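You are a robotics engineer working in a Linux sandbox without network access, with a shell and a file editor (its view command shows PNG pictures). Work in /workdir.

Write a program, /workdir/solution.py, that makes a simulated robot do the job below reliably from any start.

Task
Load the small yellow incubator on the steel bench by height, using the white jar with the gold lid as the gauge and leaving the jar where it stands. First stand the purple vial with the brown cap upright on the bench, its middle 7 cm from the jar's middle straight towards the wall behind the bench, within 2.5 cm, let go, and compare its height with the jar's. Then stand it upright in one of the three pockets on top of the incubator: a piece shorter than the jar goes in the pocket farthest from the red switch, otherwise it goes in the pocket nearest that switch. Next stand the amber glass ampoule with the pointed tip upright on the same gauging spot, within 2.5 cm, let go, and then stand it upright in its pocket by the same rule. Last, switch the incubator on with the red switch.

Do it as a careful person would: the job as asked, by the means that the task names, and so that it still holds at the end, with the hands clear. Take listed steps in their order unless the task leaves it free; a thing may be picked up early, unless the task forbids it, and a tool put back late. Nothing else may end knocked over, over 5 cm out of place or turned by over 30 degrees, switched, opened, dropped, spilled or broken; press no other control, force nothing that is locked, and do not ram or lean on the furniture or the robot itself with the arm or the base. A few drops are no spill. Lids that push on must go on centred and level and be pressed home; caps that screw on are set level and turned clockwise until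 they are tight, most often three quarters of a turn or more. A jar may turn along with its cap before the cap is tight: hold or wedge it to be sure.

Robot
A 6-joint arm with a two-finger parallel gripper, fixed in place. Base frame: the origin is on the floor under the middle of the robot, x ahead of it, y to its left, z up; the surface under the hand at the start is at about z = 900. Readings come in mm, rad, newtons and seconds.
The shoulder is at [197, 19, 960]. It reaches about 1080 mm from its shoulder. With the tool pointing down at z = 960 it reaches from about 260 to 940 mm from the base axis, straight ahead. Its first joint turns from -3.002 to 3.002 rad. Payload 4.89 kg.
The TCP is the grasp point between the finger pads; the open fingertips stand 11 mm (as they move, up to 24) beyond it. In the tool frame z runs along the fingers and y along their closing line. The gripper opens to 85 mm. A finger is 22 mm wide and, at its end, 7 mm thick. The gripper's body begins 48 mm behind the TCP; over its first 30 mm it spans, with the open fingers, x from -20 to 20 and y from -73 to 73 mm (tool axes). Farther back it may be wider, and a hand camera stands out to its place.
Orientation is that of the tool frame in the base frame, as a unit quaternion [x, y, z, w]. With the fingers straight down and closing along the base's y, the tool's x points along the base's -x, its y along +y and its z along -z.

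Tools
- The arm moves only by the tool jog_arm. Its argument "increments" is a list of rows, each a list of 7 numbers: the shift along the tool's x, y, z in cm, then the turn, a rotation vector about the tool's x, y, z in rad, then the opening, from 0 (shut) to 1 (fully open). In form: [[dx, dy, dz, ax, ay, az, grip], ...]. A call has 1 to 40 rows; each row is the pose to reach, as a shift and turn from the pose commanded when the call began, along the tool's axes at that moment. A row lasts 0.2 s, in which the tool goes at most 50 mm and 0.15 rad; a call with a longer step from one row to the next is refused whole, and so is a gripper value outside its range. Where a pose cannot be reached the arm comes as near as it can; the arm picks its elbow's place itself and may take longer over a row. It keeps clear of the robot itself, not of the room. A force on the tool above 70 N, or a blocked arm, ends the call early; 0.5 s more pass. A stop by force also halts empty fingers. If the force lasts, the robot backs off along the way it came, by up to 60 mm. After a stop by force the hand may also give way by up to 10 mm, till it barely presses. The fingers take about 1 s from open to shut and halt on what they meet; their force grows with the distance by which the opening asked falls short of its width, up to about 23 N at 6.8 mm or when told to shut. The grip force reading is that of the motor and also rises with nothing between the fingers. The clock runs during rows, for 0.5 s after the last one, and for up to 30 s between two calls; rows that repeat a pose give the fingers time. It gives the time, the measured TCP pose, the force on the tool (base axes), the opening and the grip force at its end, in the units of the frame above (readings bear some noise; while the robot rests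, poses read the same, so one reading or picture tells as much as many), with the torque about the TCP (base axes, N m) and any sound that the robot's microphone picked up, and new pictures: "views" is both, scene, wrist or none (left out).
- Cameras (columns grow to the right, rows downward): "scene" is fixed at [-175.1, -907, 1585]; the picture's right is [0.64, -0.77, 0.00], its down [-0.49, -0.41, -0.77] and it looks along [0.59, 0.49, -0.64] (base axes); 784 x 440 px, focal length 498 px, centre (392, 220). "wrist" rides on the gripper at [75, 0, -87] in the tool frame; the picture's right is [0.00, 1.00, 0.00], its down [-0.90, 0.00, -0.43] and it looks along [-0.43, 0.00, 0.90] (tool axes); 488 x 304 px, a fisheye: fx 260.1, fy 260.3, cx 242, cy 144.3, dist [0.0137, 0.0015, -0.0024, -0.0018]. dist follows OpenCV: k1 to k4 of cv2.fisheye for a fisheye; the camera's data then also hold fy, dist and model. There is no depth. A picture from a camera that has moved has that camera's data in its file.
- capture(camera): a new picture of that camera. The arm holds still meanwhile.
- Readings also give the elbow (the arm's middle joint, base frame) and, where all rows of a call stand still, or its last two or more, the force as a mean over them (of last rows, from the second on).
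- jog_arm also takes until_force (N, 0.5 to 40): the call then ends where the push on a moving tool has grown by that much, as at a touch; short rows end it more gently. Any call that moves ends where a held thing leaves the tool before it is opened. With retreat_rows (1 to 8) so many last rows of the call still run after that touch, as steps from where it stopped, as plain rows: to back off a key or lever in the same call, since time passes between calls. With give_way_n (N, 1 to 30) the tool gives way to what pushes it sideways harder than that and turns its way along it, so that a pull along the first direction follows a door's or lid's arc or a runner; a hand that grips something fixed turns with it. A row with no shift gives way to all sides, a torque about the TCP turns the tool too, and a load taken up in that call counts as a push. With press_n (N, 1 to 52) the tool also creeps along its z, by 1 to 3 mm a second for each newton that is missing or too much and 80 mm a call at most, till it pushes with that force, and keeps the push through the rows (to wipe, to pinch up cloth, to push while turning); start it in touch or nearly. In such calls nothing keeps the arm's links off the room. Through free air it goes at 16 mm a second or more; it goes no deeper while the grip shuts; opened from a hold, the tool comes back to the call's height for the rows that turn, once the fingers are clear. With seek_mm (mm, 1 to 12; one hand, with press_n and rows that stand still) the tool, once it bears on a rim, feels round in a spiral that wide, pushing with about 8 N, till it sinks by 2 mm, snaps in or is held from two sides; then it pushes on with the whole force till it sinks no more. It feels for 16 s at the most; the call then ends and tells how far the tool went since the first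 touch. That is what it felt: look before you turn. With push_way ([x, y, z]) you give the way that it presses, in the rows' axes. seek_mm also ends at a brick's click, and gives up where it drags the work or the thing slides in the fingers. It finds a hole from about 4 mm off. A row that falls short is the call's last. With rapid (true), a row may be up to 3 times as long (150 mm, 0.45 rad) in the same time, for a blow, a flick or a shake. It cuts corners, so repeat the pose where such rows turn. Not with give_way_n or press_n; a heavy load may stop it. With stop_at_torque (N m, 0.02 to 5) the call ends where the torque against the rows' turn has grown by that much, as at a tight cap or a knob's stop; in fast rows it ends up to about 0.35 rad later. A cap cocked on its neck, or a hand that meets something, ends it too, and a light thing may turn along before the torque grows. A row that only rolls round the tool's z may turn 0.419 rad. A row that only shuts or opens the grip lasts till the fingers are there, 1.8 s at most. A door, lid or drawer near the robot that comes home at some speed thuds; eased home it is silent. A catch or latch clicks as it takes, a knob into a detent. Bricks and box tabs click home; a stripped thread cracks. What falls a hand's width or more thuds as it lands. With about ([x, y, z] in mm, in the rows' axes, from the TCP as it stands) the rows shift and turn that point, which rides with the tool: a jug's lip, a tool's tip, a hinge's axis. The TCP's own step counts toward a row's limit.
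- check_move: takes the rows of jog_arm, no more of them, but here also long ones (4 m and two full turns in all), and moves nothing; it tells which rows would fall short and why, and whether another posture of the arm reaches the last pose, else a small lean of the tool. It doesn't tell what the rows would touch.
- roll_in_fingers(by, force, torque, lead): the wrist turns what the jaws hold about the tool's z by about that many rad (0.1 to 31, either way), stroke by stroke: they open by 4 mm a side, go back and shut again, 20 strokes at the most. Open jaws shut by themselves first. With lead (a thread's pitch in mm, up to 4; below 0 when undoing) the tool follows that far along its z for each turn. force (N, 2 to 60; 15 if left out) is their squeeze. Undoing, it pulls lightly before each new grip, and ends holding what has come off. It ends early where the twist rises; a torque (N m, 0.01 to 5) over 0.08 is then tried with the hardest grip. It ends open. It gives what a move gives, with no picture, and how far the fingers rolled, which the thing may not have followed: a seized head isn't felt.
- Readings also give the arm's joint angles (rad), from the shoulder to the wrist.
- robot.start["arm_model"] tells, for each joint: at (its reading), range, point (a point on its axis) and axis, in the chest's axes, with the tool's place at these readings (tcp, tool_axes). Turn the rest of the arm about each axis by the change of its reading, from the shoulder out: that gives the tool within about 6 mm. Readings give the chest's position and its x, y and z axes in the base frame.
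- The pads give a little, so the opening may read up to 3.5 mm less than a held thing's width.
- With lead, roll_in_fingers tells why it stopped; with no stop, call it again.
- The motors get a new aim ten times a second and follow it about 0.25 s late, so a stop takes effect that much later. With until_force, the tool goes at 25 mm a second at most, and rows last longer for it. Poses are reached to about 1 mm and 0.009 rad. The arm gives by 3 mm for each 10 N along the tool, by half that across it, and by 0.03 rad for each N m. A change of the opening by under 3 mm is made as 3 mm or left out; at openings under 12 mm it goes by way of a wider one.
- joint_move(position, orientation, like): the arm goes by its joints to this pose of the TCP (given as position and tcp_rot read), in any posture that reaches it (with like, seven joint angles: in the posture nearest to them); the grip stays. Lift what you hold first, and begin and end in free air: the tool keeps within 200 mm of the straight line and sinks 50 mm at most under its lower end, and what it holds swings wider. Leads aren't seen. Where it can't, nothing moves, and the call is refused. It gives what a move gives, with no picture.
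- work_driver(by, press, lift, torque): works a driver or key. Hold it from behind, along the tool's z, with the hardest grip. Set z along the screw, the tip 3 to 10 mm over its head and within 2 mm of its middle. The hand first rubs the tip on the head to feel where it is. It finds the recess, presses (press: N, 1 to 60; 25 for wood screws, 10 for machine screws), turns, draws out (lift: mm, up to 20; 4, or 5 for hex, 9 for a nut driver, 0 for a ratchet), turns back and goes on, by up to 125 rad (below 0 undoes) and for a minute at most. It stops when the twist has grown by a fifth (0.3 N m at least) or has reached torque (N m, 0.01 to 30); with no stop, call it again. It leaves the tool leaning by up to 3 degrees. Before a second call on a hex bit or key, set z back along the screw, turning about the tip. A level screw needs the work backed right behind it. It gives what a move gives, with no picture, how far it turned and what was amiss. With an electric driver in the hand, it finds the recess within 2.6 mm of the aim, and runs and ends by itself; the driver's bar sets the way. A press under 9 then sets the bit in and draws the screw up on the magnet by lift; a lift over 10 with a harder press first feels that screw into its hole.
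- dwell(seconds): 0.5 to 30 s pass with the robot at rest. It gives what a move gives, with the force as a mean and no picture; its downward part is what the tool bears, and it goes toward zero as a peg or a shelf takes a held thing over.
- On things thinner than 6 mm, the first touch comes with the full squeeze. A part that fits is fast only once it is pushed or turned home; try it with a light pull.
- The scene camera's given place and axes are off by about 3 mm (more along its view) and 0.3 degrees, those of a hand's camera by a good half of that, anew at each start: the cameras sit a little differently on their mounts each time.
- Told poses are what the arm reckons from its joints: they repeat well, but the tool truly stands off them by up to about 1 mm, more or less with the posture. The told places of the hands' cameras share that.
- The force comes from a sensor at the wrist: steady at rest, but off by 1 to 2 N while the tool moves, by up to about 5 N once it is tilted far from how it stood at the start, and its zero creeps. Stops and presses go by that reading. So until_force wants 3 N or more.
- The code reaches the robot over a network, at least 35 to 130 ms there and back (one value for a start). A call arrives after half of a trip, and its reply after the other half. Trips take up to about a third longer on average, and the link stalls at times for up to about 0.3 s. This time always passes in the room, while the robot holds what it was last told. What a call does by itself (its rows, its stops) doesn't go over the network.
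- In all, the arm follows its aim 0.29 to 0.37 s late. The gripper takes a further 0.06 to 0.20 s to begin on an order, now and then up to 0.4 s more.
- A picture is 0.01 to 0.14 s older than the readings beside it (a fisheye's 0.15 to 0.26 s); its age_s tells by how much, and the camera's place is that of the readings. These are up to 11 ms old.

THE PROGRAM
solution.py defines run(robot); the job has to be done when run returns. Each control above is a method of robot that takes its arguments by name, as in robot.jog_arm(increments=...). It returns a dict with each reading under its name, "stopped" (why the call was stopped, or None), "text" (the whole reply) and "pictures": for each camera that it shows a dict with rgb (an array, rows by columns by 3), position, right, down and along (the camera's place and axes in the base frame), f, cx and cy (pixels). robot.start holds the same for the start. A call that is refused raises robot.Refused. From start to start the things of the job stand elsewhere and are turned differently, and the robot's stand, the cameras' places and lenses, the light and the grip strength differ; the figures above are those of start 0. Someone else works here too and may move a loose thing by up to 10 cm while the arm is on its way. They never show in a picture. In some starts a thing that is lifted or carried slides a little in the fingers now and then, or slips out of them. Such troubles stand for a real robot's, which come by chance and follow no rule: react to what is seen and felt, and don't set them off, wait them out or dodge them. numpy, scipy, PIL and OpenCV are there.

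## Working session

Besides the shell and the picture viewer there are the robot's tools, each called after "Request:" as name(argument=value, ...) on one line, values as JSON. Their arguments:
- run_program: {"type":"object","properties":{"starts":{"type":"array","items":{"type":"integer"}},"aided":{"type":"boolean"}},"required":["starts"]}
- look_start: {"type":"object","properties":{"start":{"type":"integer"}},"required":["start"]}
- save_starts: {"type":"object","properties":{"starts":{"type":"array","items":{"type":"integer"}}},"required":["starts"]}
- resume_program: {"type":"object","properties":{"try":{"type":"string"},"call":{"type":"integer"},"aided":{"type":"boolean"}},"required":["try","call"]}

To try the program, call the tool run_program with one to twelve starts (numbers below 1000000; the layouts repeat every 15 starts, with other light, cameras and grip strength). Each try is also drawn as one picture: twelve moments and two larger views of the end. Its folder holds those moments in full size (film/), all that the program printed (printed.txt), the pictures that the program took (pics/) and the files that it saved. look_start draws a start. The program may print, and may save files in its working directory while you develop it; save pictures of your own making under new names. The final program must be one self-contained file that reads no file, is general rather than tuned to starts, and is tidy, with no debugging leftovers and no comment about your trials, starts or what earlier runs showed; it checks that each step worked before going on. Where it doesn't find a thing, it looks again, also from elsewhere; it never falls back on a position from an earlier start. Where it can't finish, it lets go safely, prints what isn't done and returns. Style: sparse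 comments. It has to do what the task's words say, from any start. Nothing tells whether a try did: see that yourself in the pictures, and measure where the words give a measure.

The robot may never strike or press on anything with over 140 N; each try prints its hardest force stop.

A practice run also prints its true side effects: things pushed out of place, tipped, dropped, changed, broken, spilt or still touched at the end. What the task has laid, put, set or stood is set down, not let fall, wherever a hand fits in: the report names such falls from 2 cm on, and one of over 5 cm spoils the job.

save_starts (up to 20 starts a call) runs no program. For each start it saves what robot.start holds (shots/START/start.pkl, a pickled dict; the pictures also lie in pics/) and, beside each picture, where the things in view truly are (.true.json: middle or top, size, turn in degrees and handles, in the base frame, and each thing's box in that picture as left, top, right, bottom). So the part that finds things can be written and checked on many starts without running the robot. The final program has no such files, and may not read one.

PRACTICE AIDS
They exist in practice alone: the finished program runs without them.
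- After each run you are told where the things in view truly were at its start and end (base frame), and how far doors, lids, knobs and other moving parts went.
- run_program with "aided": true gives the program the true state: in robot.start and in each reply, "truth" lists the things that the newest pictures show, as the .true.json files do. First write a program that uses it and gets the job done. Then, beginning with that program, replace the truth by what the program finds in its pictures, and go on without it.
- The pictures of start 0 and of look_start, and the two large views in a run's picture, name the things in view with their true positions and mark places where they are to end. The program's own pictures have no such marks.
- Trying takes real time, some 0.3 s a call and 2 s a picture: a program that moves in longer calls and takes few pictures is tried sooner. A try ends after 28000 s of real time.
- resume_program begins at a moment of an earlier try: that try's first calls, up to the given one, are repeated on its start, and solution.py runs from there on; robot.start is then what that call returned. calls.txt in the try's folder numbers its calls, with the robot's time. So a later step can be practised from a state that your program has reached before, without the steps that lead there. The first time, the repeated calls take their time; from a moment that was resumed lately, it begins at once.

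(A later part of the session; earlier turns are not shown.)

View /workdir/runs/007_start7/film.png

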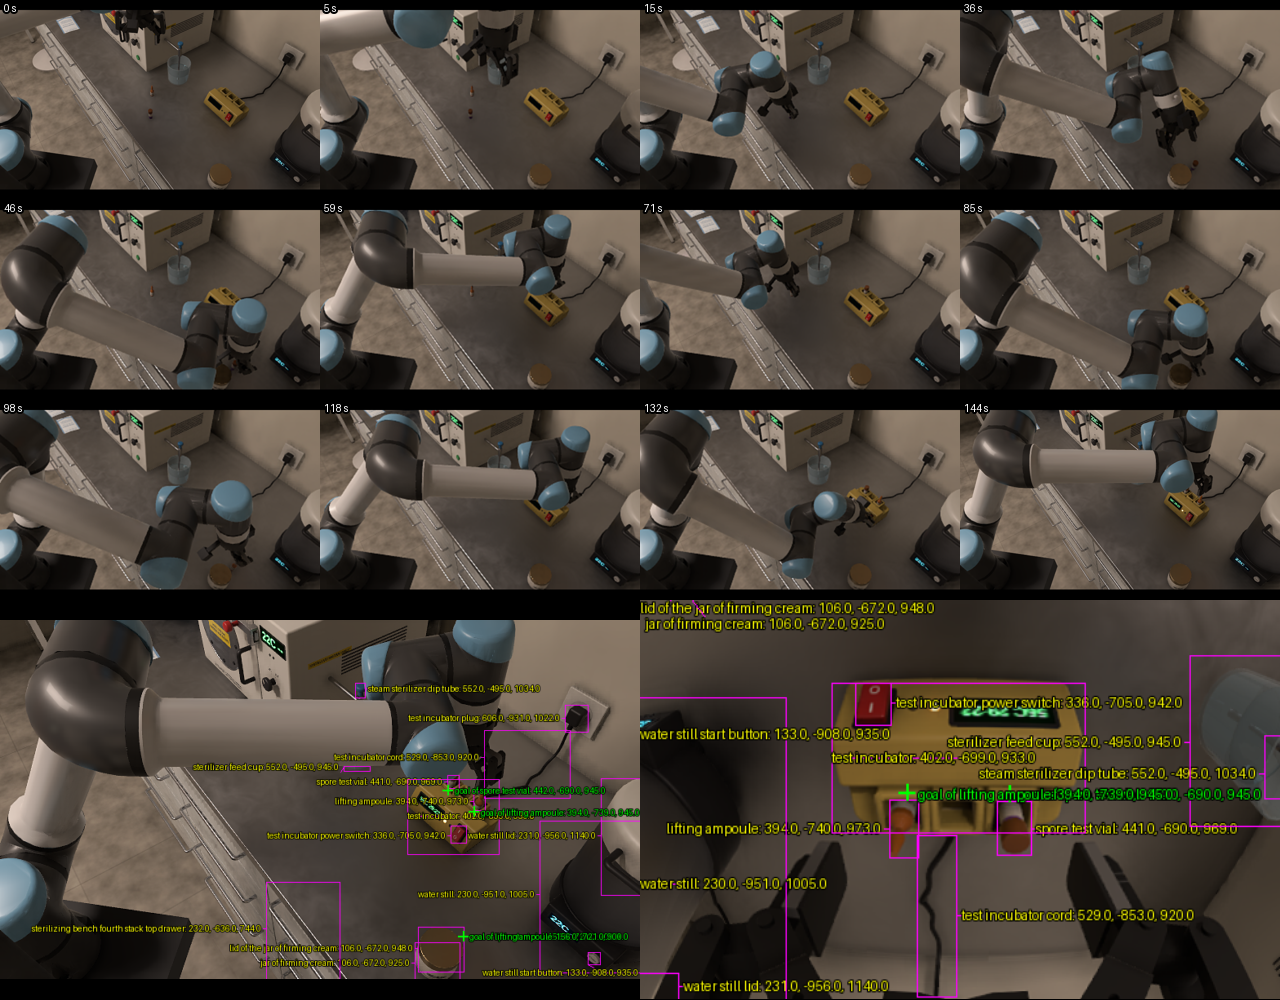

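Request:
run_program(starts=[9,11,12,13,14,20,21,22,23,24], aided=true)

```text
start 9: the program ran to its end; ended at 18 s after 14 calls; force stops 0; side effects: none; picture: runs/008_start9/film.png
truly, at the start (base frame, mm): spore test vial middle [311.0, -399.0, 924.0], turned -28.0 degrees; sterilizing bench top top [523.0, -226.0, 900.0], turned -135.0 degrees; test incubator left pocket top [441.0, -690.0, 945.0], turned -135.0 degrees; lifting ampoule middle [397.0, -313.0, 928.0], turned -103.0 degrees; test incubator right pocket top [393.0, -738.0, 945.0], turned -135.0 degrees; test incubator power switch middle [335.0, -703.0, 942.0], turned to -7.0 degrees (shut -7.0, open 7.0); lid of the jar of firming cream middle [106.0, -672.0, 948.0], turned 135.0 degrees; jar of firming cream middle [106.0, -672.0, 925.0], turned 135.0 degrees
truly, at the end (base frame, mm): spore test vial middle [311.0, -399.0, 924.0], turned -28.0 degrees; sterilizing bench top top [523.0, -226.0, 900.0], turned -135.0 degrees; test incubator left pocket top [441.0, -690.0, 945.0], turned -135.0 degrees; lifting ampoule middle [397.0, -313.0, 928.0], turned -103.0 degrees; test incubator right pocket top [393.0, -738.0, 945.0], turned -135.0 degrees; test incubator power switch middle [335.0, -703.0, 942.0], turned to -7.0 degrees (shut -7.0, open 7.0); steam sterilizer dip tube middle [552.0, -495.0, 1034.0], slid to -0.0 (shut 0.0, open 110.0); steam sterilizer program dial middle [584.0, -301.0, 1050.0], turned to 0.0 degrees (shut 0.0, open 60.0); steam sterilizer door bolt middle [652.0, -235.0, 1135.0], slid to 0.0 (shut 0.0, open 30.0); lid of the jar of firming cream middle [106.0, -672.0, 948.0], turned 135.0 degrees; steam sterilizer start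 button middle [592.0, -309.0, 960.0], slid to -0.0 (shut 0.0, open 3.0)
truly, parts that move: test incubator power switch turns from -7 (shut) to 7 (open) degrees: -7 at the start, -7 to -7 on the way, -7 at the end; steam sterilizer dip tube slides from 0 (shut) to 110 (open) mm: -0 at the start, -0 to -0 on the way, -0 at the end; steam sterilizer program dial turns from 0 (shut) to 60 (open) degrees: 0 at the start, 0 to 0 on the way, 0 at the end; steam sterilizer door bolt slides from 0 (shut) to 30 (open) mm: 0 at the start, 0 to 0 on the way, 0 at the end; steam sterilizer start button slides from 0 (shut) to 3 (open) mm: -0 at the start, -0 to -0 on the way, -0 at the end
>>> Setback: a pose is out of reach
>>> Setback: a pose is out of reach
>>> Setback: a pose is out of reach
>>> Setback: a pose is out of reach
>>> Setback: a pose is out of reach
>>> Not done: a pose is out of reach

start 11: the program ran to its end; ended at 149 s after 102 calls; force stops 0; side effects: none; picture: runs/008_start11/film.png
truly, at the start (base frame, mm): spore test vial middle [362.0, -286.0, 924.0], turned -144.0 degrees; sterilizing bench top top [488.0, -191.0, 900.0], turned -135.0 degrees; test incubator left pocket top [406.0, -655.0, 945.0], turned -135.0 degrees; lifting ampoule middle [270.0, -266.0, 928.0], turned -95.0 degrees; test incubator right pocket top [358.0, -703.0, 945.0], turned -135.0 degrees; test incubator power switch middle [300.0, -668.0, 942.0], turned to -7.0 degrees (shut -7.0, open 7.0); lid of the jar of firming cream middle [71.0, -636.0, 948.0], turned 135.0 degrees; jar of firming cream middle [71.0, -636.0, 925.0], turned 135.0 degrees
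truly, at the end (base frame, mm): spore test vial middle [405.0, -654.0, 969.0], turned -159.0 degrees; sterilizing bench top top [488.0, -191.0, 900.0], turned -135.0 degrees; test incubator left pocket top [406.0, -655.0, 945.0], turned -135.0 degrees; lifting ampoule middle [357.0, -703.0, 973.0], turned -108.0 degrees; test incubator right pocket top [358.0, -703.0, 945.0], turned -135.0 degrees; test incubator power switch middle [300.0, -669.0, 942.0], turned to 7.0 degrees (shut -7.0, open 7.0); test incubator middle [366.0, -663.0, 933.0], turned -135.0 degrees; steam sterilizer dip tube middle [516.0, -460.0, 1034.0], slid to -0.0 (shut 0.0, open 110.0); test incubator cord middle [494.0, -817.0, 920.0]; sterilizer feed cup middle [516.0, -460.0, 945.0], turned 135.0 degrees; lid of the jar of firming cream middle [71.0, -636.0, 948.0], turned 135.0 degrees; jar of firming cream middle [71.0, -636.0, 925.0], turned 135.0 degrees; water still lid middle [196.0, -920.0, 1140.0], turned to -0.0 degrees (shut 0.0, open 100.0); test incubator plug middle [570.0, -896.0, 1022.0], turned -135.0 degrees; water still middle [194.0, -916.0, 1005.0], turned -135.0 degrees; sterilizing bench fourth stack top drawer middle [196.0, -601.0, 744.0], slid to 0.0 (shut 0.0, open 359.0)
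truly, parts that move: test incubator power switch turns from -7 (shut) to 7 (open) degrees: -7 at the start, -7 to 7 on the way, 7 at the end; steam sterilizer dip tube slides from 0 (shut) to 110 (open) mm: -0 at the start, -0 to -0 on the way, -0 at the end; steam sterilizer program dial turns from 0 (shut) to 60 (open) degrees: 0 at the start, 0 to 0 on the way, 0 at the end; steam sterilizer door bolt slides from 0 (shut) to 30 (open) mm: 0 at the start, 0 to 0 on the way, 0 at the end; steam sterilizer start button slides from 0 (shut) to 3 (open) mm: -0 at the start, -0 to -0 on the way, -0 at the end; sterilizing bench third stack top drawer slides from 0 (shut) to 359 (open) mm: 0 at the start, 0 to 0 on the way, 0 at the end; steam sterilizer door turns from 0 (shut) to 105 (open) degrees: 0 at the start, 0 to 0 on the way, 0 at the end; sterilizing bench fourth stack top drawer slides from 0 (shut) to 359 (open) mm: 0 at the start, 0 to 0 on the way, 0 at the end
>>> The vial measures 47 mm, the jar 55 mm.
>>> The ampoule measures 54 mm, the jar 55 mm.

start 12: the program ran to its end; ended at 18 s after 14 calls; force stops 0; side effects: none; picture: runs/008_start12/film.png
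truly, at the start (base frame, mm): spore test vial middle [273.0, -407.0, 924.0], turned 172.0 degrees; sterilizing bench top top [453.0, -226.0, 900.0], turned -135.0 degrees; test incubator left pocket top [371.0, -690.0, 945.0], turned -135.0 degrees; lifting ampoule middle [98.0, -504.0, 928.0], turned -145.0 degrees; test incubator right pocket top [322.0, -738.0, 945.0], turned -135.0 degrees; test incubator power switch middle [265.0, -703.0, 942.0], turned to -7.0 degrees (shut -7.0, open 7.0); steam sterilizer program dial middle [513.0, -301.0, 1050.0], turned to 0.0 degrees (shut 0.0, open 60.0); steam sterilizer dip tube middle [481.0, -495.0, 1034.0], slid to -0.0 (shut 0.0, open 110.0); steam sterilizer start button middle [521.0, -309.0, 960.0], slid to -0.0 (shut 0.0, open 3.0); sterilizer feed cup middle [481.0, -495.0, 945.0], turned 135.0 degrees; test incubator middle [331.0, -698.0, 933.0], turned -135.0 degrees
truly, at the end (base frame, mm): spore test vial middle [273.0, -407.0, 924.0], turned 172.0 degrees; sterilizing bench top top [453.0, -226.0, 900.0], turned -135.0 degrees; test incubator left pocket top [371.0, -690.0, 945.0], turned -135.0 degrees; lifting ampoule middle [98.0, -504.0, 928.0], turned -145.0 degrees; test incubator right pocket top [322.0, -738.0, 945.0], turned -135.0 degrees; test incubator power switch middle [265.0, -703.0, 942.0], turned to -7.0 degrees (shut -7.0, open 7.0); steam sterilizer dip tube middle [481.0, -495.0, 1034.0], slid to -0.0 (shut 0.0, open 110.0); steam sterilizer program dial middle [513.0, -301.0, 1050.0], turned to 0.0 degrees (shut 0.0, open 60.0); lid of the jar of firming cream middle [35.0, -672.0, 948.0], turned 135.0 degrees; jar of firming cream middle [35.0, -672.0, 925.0], turned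 135.0 degrees; sterilizer feed cup middle [481.0, -495.0, 945.0], turned 135.0 degrees
truly, parts that move: test incubator power switch turns from -7 (shut) to 7 (open) degrees: -7 at the start, -7 to -7 on the way, -7 at the end; steam sterilizer program dial turns from 0 (shut) to 60 (open) degrees: 0 at the start, 0 to 0 on the way, 0 at the end; steam sterilizer dip tube slides from 0 (shut) to 110 (open) mm: -0 at the start, -0 to -0 on the way, -0 at the end; steam sterilizer start button slides from 0 (shut) to 3 (open) mm: -0 at the start, -0 to -0 on the way, -0 at the end
>>> Setback: a pose is out of reach
>>> Setback: a pose is out of reach
>>> Setback: a pose is out of reach
>>> Setback: a pose is out of reach
>>> Setback: a pose is out of reach
>>> Not done: a pose is out of reach

start 13: the program ran to its end; ended at 23 s after 23 calls; force stops 0; side effects: none; picture: runs/008_start13/film.png
truly, at the start (base frame, mm): spore test vial middle [347.0, -384.0, 924.0], turned -34.0 degrees; sterilizing bench top top [523.0, -226.0, 900.0], turned -135.0 degrees; test incubator left pocket top [441.0, -690.0, 945.0], turned -135.0 degrees; lifting ampoule middle [294.0, -591.0, 928.0], turned -151.0 degrees; test incubator right pocket top [393.0, -738.0, 945.0], turned -135.0 degrees; test incubator power switch middle [335.0, -703.0, 942.0], turned to -7.0 degrees (shut -7.0, open 7.0); lid of the jar of firming cream middle [106.0, -672.0, 948.0], turned 135.0 degrees; jar of firming cream middle [106.0, -672.0, 925.0], turned 135.0 degrees
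truly, at the end (base frame, mm): spore test vial middle [347.0, -384.0, 924.0], turned -34.0 degrees; sterilizing bench top top [523.0, -226.0, 900.0], turned -135.0 degrees; test incubator left pocket top [441.0, -690.0, 945.0], turned -135.0 degrees; lifting ampoule middle [294.0, -591.0, 928.0], turned -151.0 degrees; test incubator right pocket top [393.0, -738.0, 945.0], turned -135.0 degrees; test incubator power switch middle [335.0, -703.0, 942.0], turned to -7.0 degrees (shut -7.0, open 7.0); lid of the jar of firming cream middle [106.0, -672.0, 948.0], turned 135.0 degrees; jar of firming cream middle [106.0, -672.0, 925.0], turned 135.0 degrees
truly, parts that move: test incubator power switch turns from -7 (shut) to 7 (open) degrees: -7 at the start, -7 to -7 on the way, -7 at the end
>>> Setback: a pose is out of reach
>>> Setback: a pose is out of reach
>>> Setback: a pose is out of reach
>>> Setback: a pose is out of reach
>>> Setback: a pose is out of reach
>>> Not done: a pose is out of reach

start 14: the program ran to its end; ended at 230 s after 160 calls; force stops 0; side effects: none; picture: runs/008_start14/film.png
truly, at the start (base frame, mm): spore test vial middle [463.0, -279.0, 924.0], turned -136.0 degrees; sterilizing bench top top [559.0, -191.0, 900.0], turned -135.0 degrees; test incubator left pocket top [477.0, -655.0, 945.0], turned -135.0 degrees; lifting ampoule middle [552.0, -189.0, 928.0], turned 121.0 degrees; test incubator right pocket top [429.0, -703.0, 945.0], turned -135.0 degrees; test incubator power switch middle [371.0, -668.0, 942.0], turned to -7.0 degrees (shut -7.0, open 7.0); steam sterilizer door bolt middle [687.0, -199.0, 1135.0], slid to 0.0 (shut 0.0, open 30.0); steam sterilizer program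 dial middle [619.0, -265.0, 1050.0], turned to 0.0 degrees (shut 0.0, open 60.0); steam sterilizer start button middle [627.0, -273.0, 960.0], slid to -0.0 (shut 0.0, open 3.0); steam sterilizer door middle [785.0, -132.0, 1051.0], turned to 0.0 degrees (shut 0.0, open 105.0); steam sterilizer dip tube middle [587.0, -460.0, 1034.0], slid to -0.0 (shut 0.0, open 110.0)
truly, at the end (base frame, mm): spore test vial middle [476.0, -653.0, 969.0], turned -150.0 degrees; test incubator left pocket top [477.0, -655.0, 945.0], turned -135.0 degrees; lifting ampoule middle [426.0, -702.0, 973.0], turned 75.0 degrees; test incubator right pocket top [429.0, -703.0, 945.0], turned -135.0 degrees; test incubator power switch middle [371.0, -669.0, 942.0], turned to 7.0 degrees (shut -7.0, open 7.0); test incubator middle [437.0, -663.0, 933.0], turned -135.0 degrees; steam sterilizer dip tube middle [587.0, -460.0, 1034.0], slid to -0.0 (shut 0.0, open 110.0); test incubator cord middle [564.0, -817.0, 920.0]; sterilizer feed cup middle [587.0, -460.0, 945.0], turned 135.0 degrees; lid of the jar of firming cream middle [141.0, -636.0, 948.0], turned 135.0 degrees; jar of firming cream middle [141.0, -636.0, 925.0], turned 135.0 degrees; water still lid middle [266.0, -920.0, 1140.0], turned to -0.0 degrees (shut 0.0, open 100.0); water still middle [265.0, -916.0, 1005.0], turned -135.0 degrees; test incubator plug middle [641.0, -896.0, 1022.0], turned -135.0 degrees; water still start button middle [169.0, -873.0, 935.0], slid to -0.0 (shut 0.0, open 3.0); water still cord middle [383.0, -1065.0, 927.0]
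truly, parts that move: test incubator power switch turns from -7 (shut) to 7 (open) degrees: -7 at the start, -7 to 7 on the way, 7 at the end; steam sterilizer door bolt slides from 0 (shut) to 30 (open) mm: 0 at the start, 0 to 0 on the way, 0 at the end; steam sterilizer program dial turns from 0 (shut) to 60 (open) degrees: 0 at the start, 0 to 0 on the way, 0 at the end; steam sterilizer start button slides from 0 (shut) to 3 (open) mm: -0 at the start, -0 to -0 on the way, -0 at the end; steam sterilizer door turns from 0 (shut) to 105 (open) degrees: 0 at the start, 0 to 0 on the way, 0 at the end; steam sterilizer dip tube slides from 0 (shut) to 110 (open) mm: -0 at the start, -0 to -0 on the way, -0 at the end; sterilizing bench third stack top drawer slides from 0 (shut) to 359 (open) mm: 0 at the start, 0 to 0 on the way, 0 at the end; sterilizing bench third stack second drawer slides from 0 (shut) to 359 (open) mm: 0 at the start, 0 to 0 on the way, 0 at the end
>>> The vial measures 45 mm, the jar 55 mm.
>>> The ampoule measures 52 mm, the jar 55 mm.
>>> Setback: the ampoule was held up on its way down
>>> Setback: the ampoule was held up on its way down

start 20: the program ran to its end; ended at 60 s after 91 calls; force stops 0; side effects: none; picture: runs/008_start20/film.png
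truly, at the start (base frame, mm): spore test vial middle [250.0, -431.0, 924.0], turned 77.0 degrees; sterilizing bench top top [488.0, -191.0, 900.0], turned -135.0 degrees; test incubator left pocket top [406.0, -655.0, 945.0], turned -135.0 degrees; lifting ampoule middle [159.0, -377.0, 928.0], turned 16.0 degrees; test incubator right pocket top [358.0, -703.0, 945.0], turned -135.0 degrees; test incubator power switch middle [300.0, -668.0, 942.0], turned to -7.0 degrees (shut -7.0, open 7.0); glass beaker middle [-163.0, -884.0, 965.0], turned 135.0 degrees; lid of the jar of firming cream middle [71.0, -636.0, 948.0], turned 135.0 degrees; jar of firming cream middle [71.0, -636.0, 925.0], turned 135.0 degrees
truly, at the end (base frame, mm): spore test vial middle [250.0, -431.0, 924.0], turned 77.0 degrees; test incubator left pocket top [406.0, -655.0, 945.0], turned -135.0 degrees; lifting ampoule middle [159.0, -377.0, 928.0], turned 16.0 degrees; test incubator right pocket top [358.0, -703.0, 945.0], turned -135.0 degrees; test incubator power switch middle [300.0, -668.0, 942.0], turned to -7.0 degrees (shut -7.0, open 7.0); glass beaker middle [-163.0, -884.0, 965.0], turned 135.0 degrees; lid of the jar of firming cream middle [71.0, -636.0, 948.0], turned 135.0 degrees; jar of firming cream middle [71.0, -636.0, 925.0], turned 135.0 degrees
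truly, parts that move: test incubator power switch turns from -7 (shut) to 7 (open) degrees: -7 at the start, -7 to -7 on the way, -7 at the end; water still start button slides from 0 (shut) to 3 (open) mm: -0 at the start, -0 to -0 on the way, -0 at the end
>>> Setback: the vial isn't to be seen
>>> Setback: the vial isn't to be seen
>>> Setback: the vial isn't to be seen
>>> Setback: the vial isn't to be seen
>>> Setback: the vial isn't to be seen
>>> Not done: the vial isn't to be seen

start 21: the program ran to its end; ended at 96 s after 65 calls; force stops 0; side effects: none; picture: runs/008_start21/film.png
truly, at the start (base frame, mm): spore test vial middle [389.0, -420.0, 924.0], turned 135.0 degrees; sterilizing bench top top [523.0, -297.0, 900.0], turned -135.0 degrees; test incubator left pocket top [441.0, -761.0, 945.0], turned -135.0 degrees; lifting ampoule middle [174.0, -498.0, 928.0], turned -81.0 degrees; test incubator right pocket top [393.0, -809.0, 945.0], turned -135.0 degrees; test incubator power switch middle [335.0, -774.0, 942.0], turned to -7.0 degrees (shut -7.0, open 7.0); steam sterilizer door bolt middle [652.0, -305.0, 1135.0], slid to 0.0 (shut 0.0, open 30.0); steam sterilizer program dial middle [584.0, -371.0, 1050.0], turned to 0.0 degrees (shut 0.0, open 60.0); steam sterilizer door middle [750.0, -238.0, 1051.0], turned to 0.0 degrees (shut 0.0, open 105.0); steam sterilizer start button middle [592.0, -379.0, 960.0], slid to -0.0 (shut 0.0, open 3.0); steam sterilizer dip tube middle [552.0, -566.0, 1034.0], slid to -0.0 (shut 0.0, open 110.0); steam sterilizer middle [789.0, -441.0, 1045.0], turned -135.0 degrees; sterilizer feed cup middle [552.0, -566.0, 945.0], turned 135.0 degrees
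truly, at the end (base frame, mm): spore test vial middle [443.0, -763.0, 969.0], turned 126.0 degrees; sterilizing bench top top [523.0, -297.0, 900.0], turned -135.0 degrees; test incubator left pocket top [441.0, -761.0, 945.0], turned -135.0 degrees; lifting ampoule middle [174.0, -498.0, 928.0], turned -81.0 degrees; test incubator right pocket top [393.0, -809.0, 945.0], turned -135.0 degrees; test incubator power switch middle [335.0, -774.0, 942.0], turned to -7.0 degrees (shut -7.0, open 7.0); lid of the jar of firming cream middle [106.0, -742.0, 948.0], turned 135.0 degrees
truly, parts that move: test incubator power switch turns from -7 (shut) to 7 (open) degrees: -7 at the start, -7 to -7 on the way, -7 at the end; steam sterilizer door bolt slides from 0 (shut) to 30 (open) mm: 0 at the start, 0 to 0 on the way, 0 at the end; steam sterilizer program dial turns from 0 (shut) to 60 (open) degrees: 0 at the start, 0 to 0 on the way, 0 at the end; steam sterilizer door turns from 0 (shut) to 105 (open) degrees: 0 at the start, 0 to 0 on the way, 0 at the end; steam sterilizer start button slides from 0 (shut) to 3 (open) mm: -0 at the start, -0 to -0 on the way, -0 at the end; steam sterilizer dip tube slides from 0 (shut) to 110 (open) mm: -0 at the start, -0 to -0 on the way, -0 at the end; sterilizing bench third stack top drawer slides from 0 (shut) to 359 (open) mm: 0 at the start, 0 to 0 on the way, 0 at the end; sterilizing bench fourth stack top drawer slides from 0 (shut) to 359 (open) mm: 0 at the start, 0 to 0 on the way, 0 at the end
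>>> The vial measures 47 mm, the jar 52 mm.
>>> Setback: a pose is out of reach
>>> Setback: a pose is out of reach
>>> Setback: a pose is out of reach
>>> Setback: a pose is out of reach
>>> Setback: a pose is out of reach
>>> Not done: a pose is out of reach

start 22: the program ran to its end; ended at 146 s after 101 calls; force stops 0; side effects: none; picture: runs/008_start22/film.png
truly, at the start (base frame, mm): spore test vial middle [319.0, -414.0, 924.0], turned 53.0 degrees; test incubator left pocket top [441.0, -690.0, 945.0], turned -135.0 degrees; lifting ampoule middle [435.0, -400.0, 928.0], turned -113.0 degrees; test incubator right pocket top [393.0, -738.0, 945.0], turned -135.0 degrees; test incubator power switch middle [335.0, -703.0, 942.0], turned to -7.0 degrees (shut -7.0, open 7.0); steam sterilizer dip tube middle [552.0, -495.0, 1034.0], slid to -0.0 (shut 0.0, open 110.0); steam sterilizer program dial middle [584.0, -301.0, 1050.0], turned to 0.0 degrees (shut 0.0, open 60.0); lid of the jar of firming cream middle [106.0, -672.0, 948.0], turned 135.0 degrees; sterilizer feed cup middle [552.0, -495.0, 945.0], turned 135.0 degrees; test incubator middle [401.0, -698.0, 933.0], turned -135.0 degrees; jar of firming cream middle [106.0, -672.0, 925.0], turned 135.0 degrees; steam sterilizer start button middle [592.0, -309.0, 960.0], slid to -0.0 (shut 0.0, open 3.0)
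truly, at the end (base frame, mm): spore test vial middle [439.0, -690.0, 969.0], turned 39.0 degrees; test incubator left pocket top [441.0, -690.0, 945.0], turned -135.0 degrees; lifting ampoule middle [391.0, -738.0, 973.0], turned -126.0 degrees; test incubator right pocket top [393.0, -738.0, 945.0], turned -135.0 degrees; test incubator power switch middle [335.0, -703.0, 942.0], turned to 7.0 degrees (shut -7.0, open 7.0); test incubator middle [401.0, -698.0, 933.0], turned -135.0 degrees; steam sterilizer dip tube middle [552.0, -495.0, 1034.0], slid to -0.0 (shut 0.0, open 110.0); test incubator cord middle [529.0, -852.0, 920.0]; sterilizer feed cup middle [552.0, -495.0, 945.0], turned 135.0 degrees; lid of the jar of firming cream middle [106.0, -672.0, 948.0], turned 135.0 degrees; jar of firming cream middle [106.0, -672.0, 925.0], turned 135.0 degrees; test incubator plug middle [606.0, -931.0, 1022.0], turned -135.0 degrees; water still lid middle [231.0, -956.0, 1140.0], turned to -0.0 degrees (shut 0.0, open 100.0); water still middle [230.0, -951.0, 1005.0], turned -135.0 degrees; sterilizing bench fourth stack top drawer middle [232.0, -636.0, 744.0], slid to 0.0 (shut 0.0, open 359.0); water still start button middle [133.0, -908.0, 935.0], slid to -0.0 (shut 0.0, open 3.0)
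truly, parts that move: test incubator power switch turns from -7 (shut) to 7 (open) degrees: -7 at the start, -7 to 7 on the way, 7 at the end; steam sterilizer dip tube slides from 0 (shut) to 110 (open) mm: -0 at the start, -0 to -0 on the way, -0 at the end; steam sterilizer program dial turns from 0 (shut) to 60 (open) degrees: 0 at the start, 0 to 0 on the way, 0 at the end; steam sterilizer start button slides from 0 (shut) to 3 (open) mm: -0 at the start, -0 to -0 on the way, -0 at the end; steam sterilizer door bolt slides from 0 (shut) to 30 (open) mm: 0 at the start, 0 to 0 on the way, 0 at the end; sterilizing bench fourth stack top drawer slides from 0 (shut) to 359 (open) mm: 0 at the start, 0 to 0 on the way, 0 at the end; sterilizing bench third stack top drawer slides from 0 (shut) to 359 (open) mm: 0 at the start, 0 to 0 on the way, 0 at the end; water still start button slides from 0 (shut) to 3 (open) mm: -0 at the start, -0 to -0 on the way, -0 at the end
>>> The vial measures 48 mm, the jar 56 mm.
>>> The ampoule measures 56 mm, the jar 56 mm.

start 23: the program ran to its end; ended at 155 s after 107 calls; force stops 0; side effects: none; picture: runs/008_start23/film.png
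truly, at the start (base frame, mm): spore test vial middle [328.0, -348.0, 924.0], turned 68.0 degrees; sterilizing bench top top [523.0, -156.0, 900.0], turned -135.0 degrees; test incubator left pocket top [441.0, -619.0, 945.0], turned -135.0 degrees; lifting ampoule middle [383.0, -192.0, 928.0], turned -43.0 degrees; test incubator right pocket top [393.0, -668.0, 945.0], turned -135.0 degrees; test incubator power switch middle [335.0, -632.0, 942.0], turned to -7.0 degrees (shut -7.0, open 7.0); steam sterilizer program dial middle [584.0, -230.0, 1050.0], turned to 0.0 degrees (shut 0.0, open 60.0); steam sterilizer dip tube middle [552.0, -424.0, 1034.0], slid to -0.0 (shut 0.0, open 110.0); steam sterilizer door bolt middle [652.0, -164.0, 1135.0], slid to 0.0 (shut 0.0, open 30.0); steam sterilizer start button middle [592.0, -238.0, 960.0], slid to -0.0 (shut 0.0, open 3.0); sterilizer feed cup middle [552.0, -424.0, 945.0], turned 135.0 degrees; steam sterilizer middle [789.0, -300.0, 1045.0], turned -135.0 degrees; steam sterilizer door middle [750.0, -97.0, 1051.0], turned to 0.0 degrees (shut 0.0, open 105.0); test incubator middle [401.0, -628.0, 933.0], turned -135.0 degrees
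truly, at the end (base frame, mm): spore test vial middle [441.0, -620.0, 969.0], turned 55.0 degrees; test incubator left pocket top [442.0, -620.0, 945.0], turned -134.0 degrees; lifting ampoule middle [393.0, -668.0, 973.0], turned -55.0 degrees; test incubator right pocket top [394.0, -668.0, 945.0], turned -134.0 degrees; test incubator power switch middle [336.0, -634.0, 942.0], turned to 7.0 degrees (shut -7.0, open 7.0); test incubator middle [402.0, -628.0, 933.0], turned -134.0 degrees; steam sterilizer dip tube middle [552.0, -424.0, 1034.0], slid to -0.0 (shut 0.0, open 110.0); test incubator cord middle [529.0, -782.0, 920.0]; sterilizer feed cup middle [552.0, -424.0, 945.0], turned 135.0 degrees; lid of the jar of firming cream middle [106.0, -601.0, 948.0], turned 135.0 degrees; jar of firming cream middle [106.0, -601.0, 925.0], turned 135.0 degrees; water still lid middle [231.0, -885.0, 1140.0], turned to -0.0 degrees (shut 0.0, open 100.0); water still middle [230.0, -880.0, 1005.0], turned -135.0 degrees; water still start button middle [133.0, -838.0, 935.0], slid to -0.0 (shut 0.0, open 3.0); steam sterilizer program dial middle [584.0, -230.0, 1050.0], turned to 0.0 degrees (shut 0.0, open 60.0); water still cord middle [348.0, -1030.0, 927.0]
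truly, parts that move: test incubator power switch turns from -7 (shut) to 7 (open) degrees: -7 at the start, -7 to 7 on the way, 7 at the end; steam sterilizer program dial turns from 0 (shut) to 60 (open) degrees: 0 at the start, 0 to 0 on the way, 0 at the end; steam sterilizer dip tube slides from 0 (shut) to 110 (open) mm: -0 at the start, -0 to -0 on the way, -0 at the end; steam sterilizer door bolt slides from 0 (shut) to 30 (open) mm: 0 at the start, 0 to 0 on the way, 0 at the end; steam sterilizer start button slides from 0 (shut) to 3 (open) mm: -0 at the start, -0 to -0 on the way, -0 at the end; steam sterilizer door turns from 0 (shut) to 105 (open) degrees: 0 at the start, 0 to 0 on the way, 0 at the end; sterilizing bench fourth stack top drawer slides from 0 (shut) to 359 (open) mm: 0 at the start, 0 to 0 on the way, 0 at the end; sterilizing bench third stack top drawer slides from 0 (shut) to 359 (open) mm: 0 at the start, 0 to 0 on the way, 0 at the end
>>> The vial measures 47 mm, the jar 55 mm.
>>> The ampoule measures 54 mm, the jar 55 mm.

start 24: the program ran to its end; ended at 212 s after 137 calls; force stops 0; side effects: spore vial tipped; spore vial on the floor; picture: runs/008_start24/film.png
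truly, at the start (base frame, mm): spore test vial middle [311.0, -399.0, 924.0], turned -28.0 degrees; sterilizing bench top top [523.0, -226.0, 900.0], turned -135.0 degrees; test incubator left pocket top [441.0, -690.0, 945.0], turned -135.0 degrees; lifting ampoule middle [397.0, -313.0, 928.0], turned -103.0 degrees; test incubator right pocket top [393.0, -738.0, 945.0], turned -135.0 degrees; test incubator power switch middle [335.0, -703.0, 942.0], turned to -7.0 degrees (shut -7.0, open 7.0); lid of the jar of firming cream middle [106.0, -672.0, 948.0], turned 135.0 degrees; jar of firming cream middle [106.0, -672.0, 925.0], turned 135.0 degrees
truly, at the end (base frame, mm): sterilizing bench top top [523.0, -226.0, 900.0], turned -135.0 degrees; test incubator left pocket top [441.0, -690.0, 945.0], turned -135.0 degrees; lifting ampoule middle [397.0, -313.0, 928.0], turned -103.0 degrees; test incubator right pocket top [393.0, -738.0, 945.0], turned -135.0 degrees; test incubator power switch middle [335.0, -703.0, 942.0], turned to -7.0 degrees (shut -7.0, open 7.0); lid of the jar of firming cream middle [106.0, -672.0, 948.0], turned 135.0 degrees; glass beaker middle [-127.0, -919.0, 965.0], turned 135.0 degrees; jar of firming cream middle [106.0, -672.0, 925.0], turned 135.0 degrees; water still lid middle [231.0, -956.0, 1140.0], turned to -0.0 degrees (shut 0.0, open 100.0); water still start button middle [133.0, -908.0, 935.0], slid to -0.0 (shut 0.0, open 3.0)
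truly, parts that move: test incubator power switch turns from -7 (shut) to 7 (open) degrees: -7 at the start, -7 to -7 on the way, -7 at the end; steam sterilizer dip tube slides from 0 (shut) to 110 (open) mm: -0 at the start, -0 to -0 on the way, -0 at the end; steam sterilizer program dial turns from 0 (shut) to 60 (open) degrees: 0 at the start, 0 to 0 on the way, 0 at the end; steam sterilizer door bolt slides from 0 (shut) to 30 (open) mm: 0 at the start, 0 to 0 on the way, 0 at the end; steam sterilizer start button slides from 0 (shut) to 3 (open) mm: -0 at the start, -0 to -0 on the way, -0 at the end; sterilizing bench fourth stack top drawer slides from 0 (shut) to 359 (open) mm: 0 at the start, 0 to 0 on the way, -0 at the end; sterilizing bench third stack top drawer slides from 0 (shut) to 359 (open) mm: 0 at the start, 0 to 0 on the way, 0 at the end; water still start button slides from 0 (shut) to 3 (open) mm: -0 at the start, -0 to -0 on the way, -0 at the end
>>> The vial measures 47 mm, the jar 53 mm.
>>> Setback: stopped in row 4: the held thing left the tool; the commanded pose is now the measured one
>>> Setback: the vial isn't to be seen
>>> Setback: the vial isn't to be seen
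>>> Setback: the vial isn't to be seen
>>> Setback: the vial isn't to be seen
>>> Not done: the vial isn't to be seen
```

```bash
cd /workdir && for s in 9 13 20; do echo == $s; head -12 runs/008_start$s/trace.txt | cut -c1-190; done; echo == 21; tail -n +52 runs/008_start21/trace.txt | head -22| cut -c1-190;  echo == 24; tail -n +36 runs/008_start24/trace.txt | head -40| cut -c1-190
```

```text
== 9
c1 pic0 survey/search/scene st vial[311.0, -399.0, 924.0]/0 ampoule[397.0, -313.0, 928.0]/0 g cream[106.0, -672.0, 925.0]/0 cubator[401.0, -698.0, 933.0]/0
c2 t2 survey/lookouts [115.4, -451.1, 1243.2] F[-0.2, 0.4, -0.3] gap 85.3 0.0  
c3 t5 survey/lookouts [221.9, -492.7, 1243.9] F[-0.8, 0.4, -0.3] gap 85.3 0.1  
c4 pic1 survey/lookouts st vial[311.0, -399.0, 924.0]/0 ampoule[397.0, -313.0, 928.0]/0 g cream[106.0, -672.0, 925.0]/0 cubator[401.0, -698.0, 933.0]/0
c5 t7 gauge/pick/find_piece/look_at/travel [246.4, -368.7, 1242.7] F[-0.2, 0.2, -0.5] gap 42.5 0.1  
>>> Setback: a pose is out of reach
c6 t8 recover [246.3, -369.2, 1242.5] F[-0.3, 0.0, -0.5] gap 42.5 0.1  
c7 t9 gauge/pick/find_piece/look_at/travel [246.3, -369.2, 1242.5] F[-0.1, -0.1, -0.7] gap 42.5 0.0  
>>> Setback: a pose is out of reach
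c8 t11 recover [246.3, -369.2, 1242.5] F[-0.2, 0.0, -0.7] gap 42.5 0.0  
c9 t12 gauge/pick/find_piece/look_at/travel [246.3, -369.2, 1242.5] F[-0.3, 0.0, -0.6] gap 42.5 0.1  
>>> Setback: a pose is out of reach
== 13
c1 pic0 survey/search/scene st vial[347.0, -384.0, 924.0]/0 ampoule[294.0, -591.0, 928.0]/0 g cream[106.0, -672.0, 925.0]/0
c2 t2 survey/lookouts [-14.9, -477.6, 1227.3] F[-0.4, 0.2, -0.1] gap 85.1 0.0  
c3 t3 survey/lookouts [-14.9, -477.7, 1227.3] F[0.2, 0.0, -0.4] gap 85.1 0.0  
c4 pic1 survey/lookouts st vial[347.0, -384.0, 924.0]/0 ampoule[294.0, -591.0, 928.0]/0 g cream[106.0, -672.0, 925.0]/0
c5 t5 survey/stays/search/lookouts [-14.9, -477.7, 1227.3] F[-0.3, 0.2, -0.1] gap 85.1 0.2  
c6 t6 survey/stays/search/lookouts [-14.9, -477.7, 1227.3] F[-0.1, 0.0, -0.2] gap 85.1 0.0  
c7 pic2 survey/stays/search/lookouts st vial[347.0, -384.0, 924.0]/0 ampoule[294.0, -591.0, 928.0]/0 g cream[106.0, -672.0, 925.0]/0
c8 t7 survey/stays/search/lookouts [-14.9, -477.7, 1227.3] F[-0.1, 0.1, -0.5] gap 85.1 0.0  
c9 t8 survey/stays/search/lookouts [-14.9, -477.7, 1227.3] F[-0.1, 0.1, 0.0] gap 85.1 0.0  
c10 pic3 survey/stays/search/lookouts st vial[347.0, -384.0, 924.0]/0 ampoule[294.0, -591.0, 928.0]/0 g cream[106.0, -672.0, 925.0]/0
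c11 t10 survey/stays/search/lookouts [-14.9, -477.7, 1227.3] F[-0.3, 0.0, -0.1] gap 85.1 0.0  
c12 t10 survey/stays/search/lookouts [-12.7, -480.5, 1227.4] F[0.3, -0.4, -0.1] gap 85.1 0.1  
== 20
c1 pic0 survey/search/scene st vial[250.0, -431.0, 924.0]/0 ampoule[159.0, -377.0, 928.0]/0 g cream[71.0, -636.0, 925.0]/0
c2 t1 survey/lookouts [-265.5, -726.8, 1165.9] F[-0.7, 1.0, -0.7] gap 85.1 0.1  
c3 t2 survey/lookouts [-250.7, -718.0, 1168.8] F[-0.1, 0.3, -0.5] gap 85.1 0.1  
c4 pic1 survey/lookouts st vial[250.0, -431.0, 924.0]/0 ampoule[159.0, -377.0, 928.0]/0 g cream[71.0, -636.0, 925.0]/0
c5 t4 survey/stays/search/lookouts [-249.8, -716.9, 1192.4] F[0.0, 0.3, -0.7] gap 85.1 0.0  
c6 t4 survey/stays/search/lookouts [-240.1, -710.7, 1193.2] F[-0.1, 0.4, -0.3] gap 85.1 0.0  
c7 pic2 survey/stays/search/lookouts st vial[250.0, -431.0, 924.0]/0 ampoule[159.0, -377.0, 928.0]/0 g cream[71.0, -636.0, 925.0]/0
c8 t6 survey/stays/search/lookouts [-239.5, -710.1, 1209.0] F[0.2, 1.4, -1.2] gap 85.1 0.1  
c9 t6 survey/stays/search/lookouts [-233.1, -705.7, 1209.1] F[-0.5, 0.8, -1.7] gap 85.1 0.1  
c10 pic3 survey/stays/search/lookouts st vial[250.0, -431.0, 924.0]/0 ampoule[159.0, -377.0, 928.0]/0 g cream[71.0, -636.0, 925.0]/0
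c11 t8 survey/stays/search/lookouts [-233.1, -704.8, 1219.6] F[0.0, 0.9, -1.1] gap 85.1 0.1  
c12 t9 survey/stays/search/lookouts [-225.4, -701.3, 1221.3] F[0.3, 0.6, -0.9] gap 85.1 0.0  
== 21
c41 t58 load [441.1, -761.5, 1023.5] F[0.2, 0.2, 0.3] gap 16.3 30.0  
c42 t62 load/lower [441.7, -760.7, 994.5] F[0.2, -0.1, 0.9] gap 16.3 29.9 stopped in row 18: the force on the tool changed by as much as was asked; the commanded pose now lies on the row's l
   lower [-0.4 -0.1 -0.9]
c43 t64 load/lower [441.8, -760.7, 994.4] F[0.1, 0.2, 0.1] gap 33.1 0.1  
c44 t66 load/lower [436.5, -754.5, 1053.5] F[0.2, 0.1, -0.4] gap 33.1 0.0  
c45 pic18 load st vial[443.0, -763.0, 969.0]/0 ampoule[174.0, -498.0, 928.0]/0 cubator[401.0, -769.0, 933.0]/0 g cream[106.0, -742.0, 925.0]/0
   seated vial [-0.2 -0.7  0. ] 0.64
c46 t70 gauge/pick/find_piece/look_at/travel [329.0, -353.9, 1240.3] F[0.3, 0.2, -0.5] gap 42.0 0.0  
c47 pic19 gauge/pick/find_piece/look_at st vial[443.0, -763.0, 969.0]/0 ampoule[174.0, -498.0, 928.0]/0
c48 t72 gauge/pick/find_piece/look_at/travel [168.6, -412.5, 1242.2] F[0.3, 0.1, -0.4] gap 42.0 0.0  
>>> Setback: a pose is out of reach
c49 t73 recover [168.7, -412.5, 1242.2] F[0.2, 0.3, -0.4] gap 42.0 0.0  
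c50 t75 gauge/pick/find_piece/look_at/travel [330.2, -353.8, 1241.0] F[-0.1, 0.4, -0.4] gap 42.0 0.1  
c51 pic20 gauge/pick/find_piece/look_at st vial[443.0, -763.0, 969.0]/0 ampoule[174.0, -498.0, 928.0]/0
c52 t77 gauge/pick/find_piece/look_at/travel [168.0, -413.1, 1241.6] F[0.5, 0.5, -0.7] gap 42.0 0.1  
>>> Setback: a pose is out of reach
c53 t79 recover [168.4, -413.1, 1241.6] F[0.4, 0.4, -0.6] gap 42.0 0.1  
c54 t81 gauge/pick/find_piece/look_at/travel [330.5, -354.0, 1241.7] F[-0.1, 0.0, -0.4] gap 42.0 0.1  
c55 pic21 gauge/pick/find_piece/look_at st vial[443.0, -763.0, 969.0]/0 ampoule[174.0, -498.0, 928.0]/0
c56 t83 gauge/pick/find_piece/look_at/travel [168.0, -412.4, 1241.8] F[0.1, 0.5, -0.4] gap 42.0 0.1  
>>> Setback: a pose is out of reach
c57 t84 recover [168.3, -412.3, 1241.8] F[0.2, 0.5, -0.3] gap 42.0 0.1  
== 24
c28 t38 load/pick/find_piece/look_at [176.1, -669.1, 1039.2] F[-0.1, 0.3, -1.3] gap 42.8 0.0  
c29 t42 load/pick/find_piece/look_at/travel [132.9, -692.2, 1048.8] F[0.2, 1.0, -0.8] gap 42.8 0.0  
c30 pic12 load/pick/find_piece/look_at st vial[156.0, -723.0, 924.0]/0 ampoule[397.0, -313.0, 928.0]/0 g cream[106.0, -672.0, 925.0]/0 cubator[401.0, -698.0, 933.0]/0
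c31 t44 load/pick [150.8, -716.5, 1003.5] F[-0.1, 0.5, -0.3] gap 42.8 0.0  
c32 pic13 load/pick/confirm st vial[156.0, -723.0, 924.0]/0 ampoule[397.0, -313.0, 928.0]/0 g cream[106.0, -672.0, 925.0]/0 cubator[401.0, -698.0, 933.0]/0
c33 t47 load/pick [154.5, -722.7, 950.8] F[-0.3, 0.4, 0.1] gap 42.8 0.0  
c34 pic14 load/pick/confirm st vial[156.0, -723.0, 924.0]/0 ampoule[397.0, -313.0, 928.0]/0 g cream[106.0, -672.0, 925.0]/0 cubator[401.0, -698.0, 933.0]/0
c35 t49 load/pick [154.5, -722.7, 950.8] F[-0.2, 0.1, 0.2] gap 16.8 26.0  
c36 pic15 load/pick/check_hold st vial[156.0, -724.0, 924.0]/1 ampoule[397.0, -313.0, 928.0]/0 g cream[106.0, -672.0, 925.0]/0 cubator[401.0, -698.0, 933.0]/0
   hold [ 0.1 -0.6  1. ] 0.7
c37 t52 load/pick [154.5, -722.4, 1028.9] F[-0.4, 0.6, -0.6] gap 16.8 26.3  
c38 pic16 load/pick/check_hold st vial[156.0, -723.0, 1002.0]/1 ampoule[397.0, -313.0, 928.0]/0 g cream[106.0, -672.0, 925.0]/0 cubator[401.0, -698.0, 933.0]/0
   hold [-0.1 -0.2 -0.6] 0.8
c39 t53 load [275.9, -707.9, 1030.7] F[-0.9, 0.2, 0.1] gap 0.0 19.6 stopped in row 4: the held thing left the tool; the commanded pose is now the measured one 
>>> Setback: stopped in row 4: the held thing left the tool; the commanded pose is now the measured one
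c40 t55 recover [275.8, -707.9, 1030.7] F[-0.9, 0.3, 0.0] gap 42.4 0.2  ['heard: thud, thud, thud, thud']
c41 t57 recover [275.8, -707.7, 1053.2] F[-0.2, 0.1, -0.6] gap 42.4 0.0  
c42 t59 load/pick/find_piece/look_at/travel [133.7, -692.5, 1048.8] F[0.4, 0.2, -0.6] gap 42.4 0.1  
c43 pic17 load/pick/find_piece/look_at st vial[-1060.0, 821.0, 8.0]/87 ampoule[397.0, -313.0, 928.0]/0 g cream[106.0, -672.0, 925.0]/0 cubator[401.0, -698.0, 933.0]/0
c44 t62 load/pick/find_piece/look_at/travel [250.0, -333.9, 1240.6] F[-0.3, -0.4, -0.3] gap 42.4 0.1  
c45 pic18 load/pick/find_piece/look_at st vial[-1060.0, 821.0, 8.0]/87 ampoule[397.0, -313.0, 928.0]/0
c46 t64 load/pick/find_piece/look_at/travel [332.8, -250.0, 1241.0] F[-0.2, 0.4, -0.1] gap 42.4 0.1  
c47 pic19 load/pick/find_piece/look_at st vial[-1060.0, 821.0, 8.0]/87 ampoule[397.0, -313.0, 928.0]/0
c48 t67 load/pick/find_piece/look_at/travel [369.3, -285.9, 1048.5] F[-0.6, 0.3, 0.3] gap 42.4 0.1  
c49 pic20 load/pick/find_piece/look_at st vial[-1060.0, 821.0, 8.0]/87 ampoule[397.0, -313.0, 928.0]/0 cubator[401.0, -698.0, 933.0]/0
c50 t70 load/pick/find_piece/lookouts [369.7, -285.8, 1242.2] F[0.1, 0.4, -0.9] gap 42.4 0.1  
c51 t73 load/pick/find_piece/lookouts [225.4, -496.7, 1243.7] F[-0.3, 0.5, -0.3] gap 42.4 0.0  
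c52 pic21 load/pick/find_piece/lookouts st vial[-1060.0, 821.0, 8.0]/87 ampoule[397.0, -313.0, 928.0]/0 g cream[106.0, -672.0, 925.0]/0 cubator[401.0, -698.0, 933.0]/0
c53 t75 load/pick/find_piece/lookouts [351.9, -368.2, 1243.7] F[-0.5, -0.5, -0.1] gap 42.4 0.1  
c54 pic22 load/pick/find_piece/lookouts st vial[-1060.0, 821.0, 8.0]/87 ampoule[397.0, -313.0, 928.0]/0
c55 t79 load/pick/find_piece/lookouts [98.5, -624.7, 1244.3] F[0.0, 0.2, -0.2] gap 42.4 0.0  
c56 pic23 load/pick/find_piece/lookouts st vial[-1060.0, 821.0, 8.0]/87 ampoule[397.0, -313.0, 928.0]/0 g cream[106.0, -672.0, 925.0]/0 cubator[401.0, -698.0, 933.0]/0
c57 t81 load/pick/find_piece/lookouts [147.5, -418.5, 1243.5] F[-0.4, -0.2, -0.1] gap 42.4 0.0  
c58 pic24 load/pick/find_piece/lookouts st vial[-1060.0, 821.0, 8.0]/87 ampoule[397.0, -313.0, 928.0]/0 g cream[106.0, -672.0, 925.0]/0
c59 t84 load/pick/find_piece/lookouts [324.0, -594.6, 1243.2] F[-0.2, 0.3, -0.2] gap 42.4 0.0  
c60 pic25 load/pick/find_piece/lookouts st vial[-1060.0, 821.0, 8.0]/87 ampoule[397.0, -313.0, 928.0]/0 cubator[401.0, -698.0, 933.0]/0 g cream[106.0, -672.0, 925.0]/0
c61 t88 load/pick/find_piece/lookouts [449.7, -212.8, 1244.1] F[-0.2, 0.1, 0.2] gap 42.4 0.0  
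c62 pic26 load/pick/find_piece/lookouts st vial[-1060.0, 821.0, 8.0]/87 ampoule[397.0, -313.0, 928.0]/0
c63 t93 load/pick/find_piece/lookouts [-56.1, -723.9, 1241.6] F[-0.1, 0.2, 0.0] gap 42.4 0.1  
c64 pic27 load/pick/find_piece/lookouts st vial[-1060.0, 821.0, 8.0]/87 ampoule[397.0, -313.0, 928.0]/0 g cream[106.0, -672.0, 925.0]/0
```

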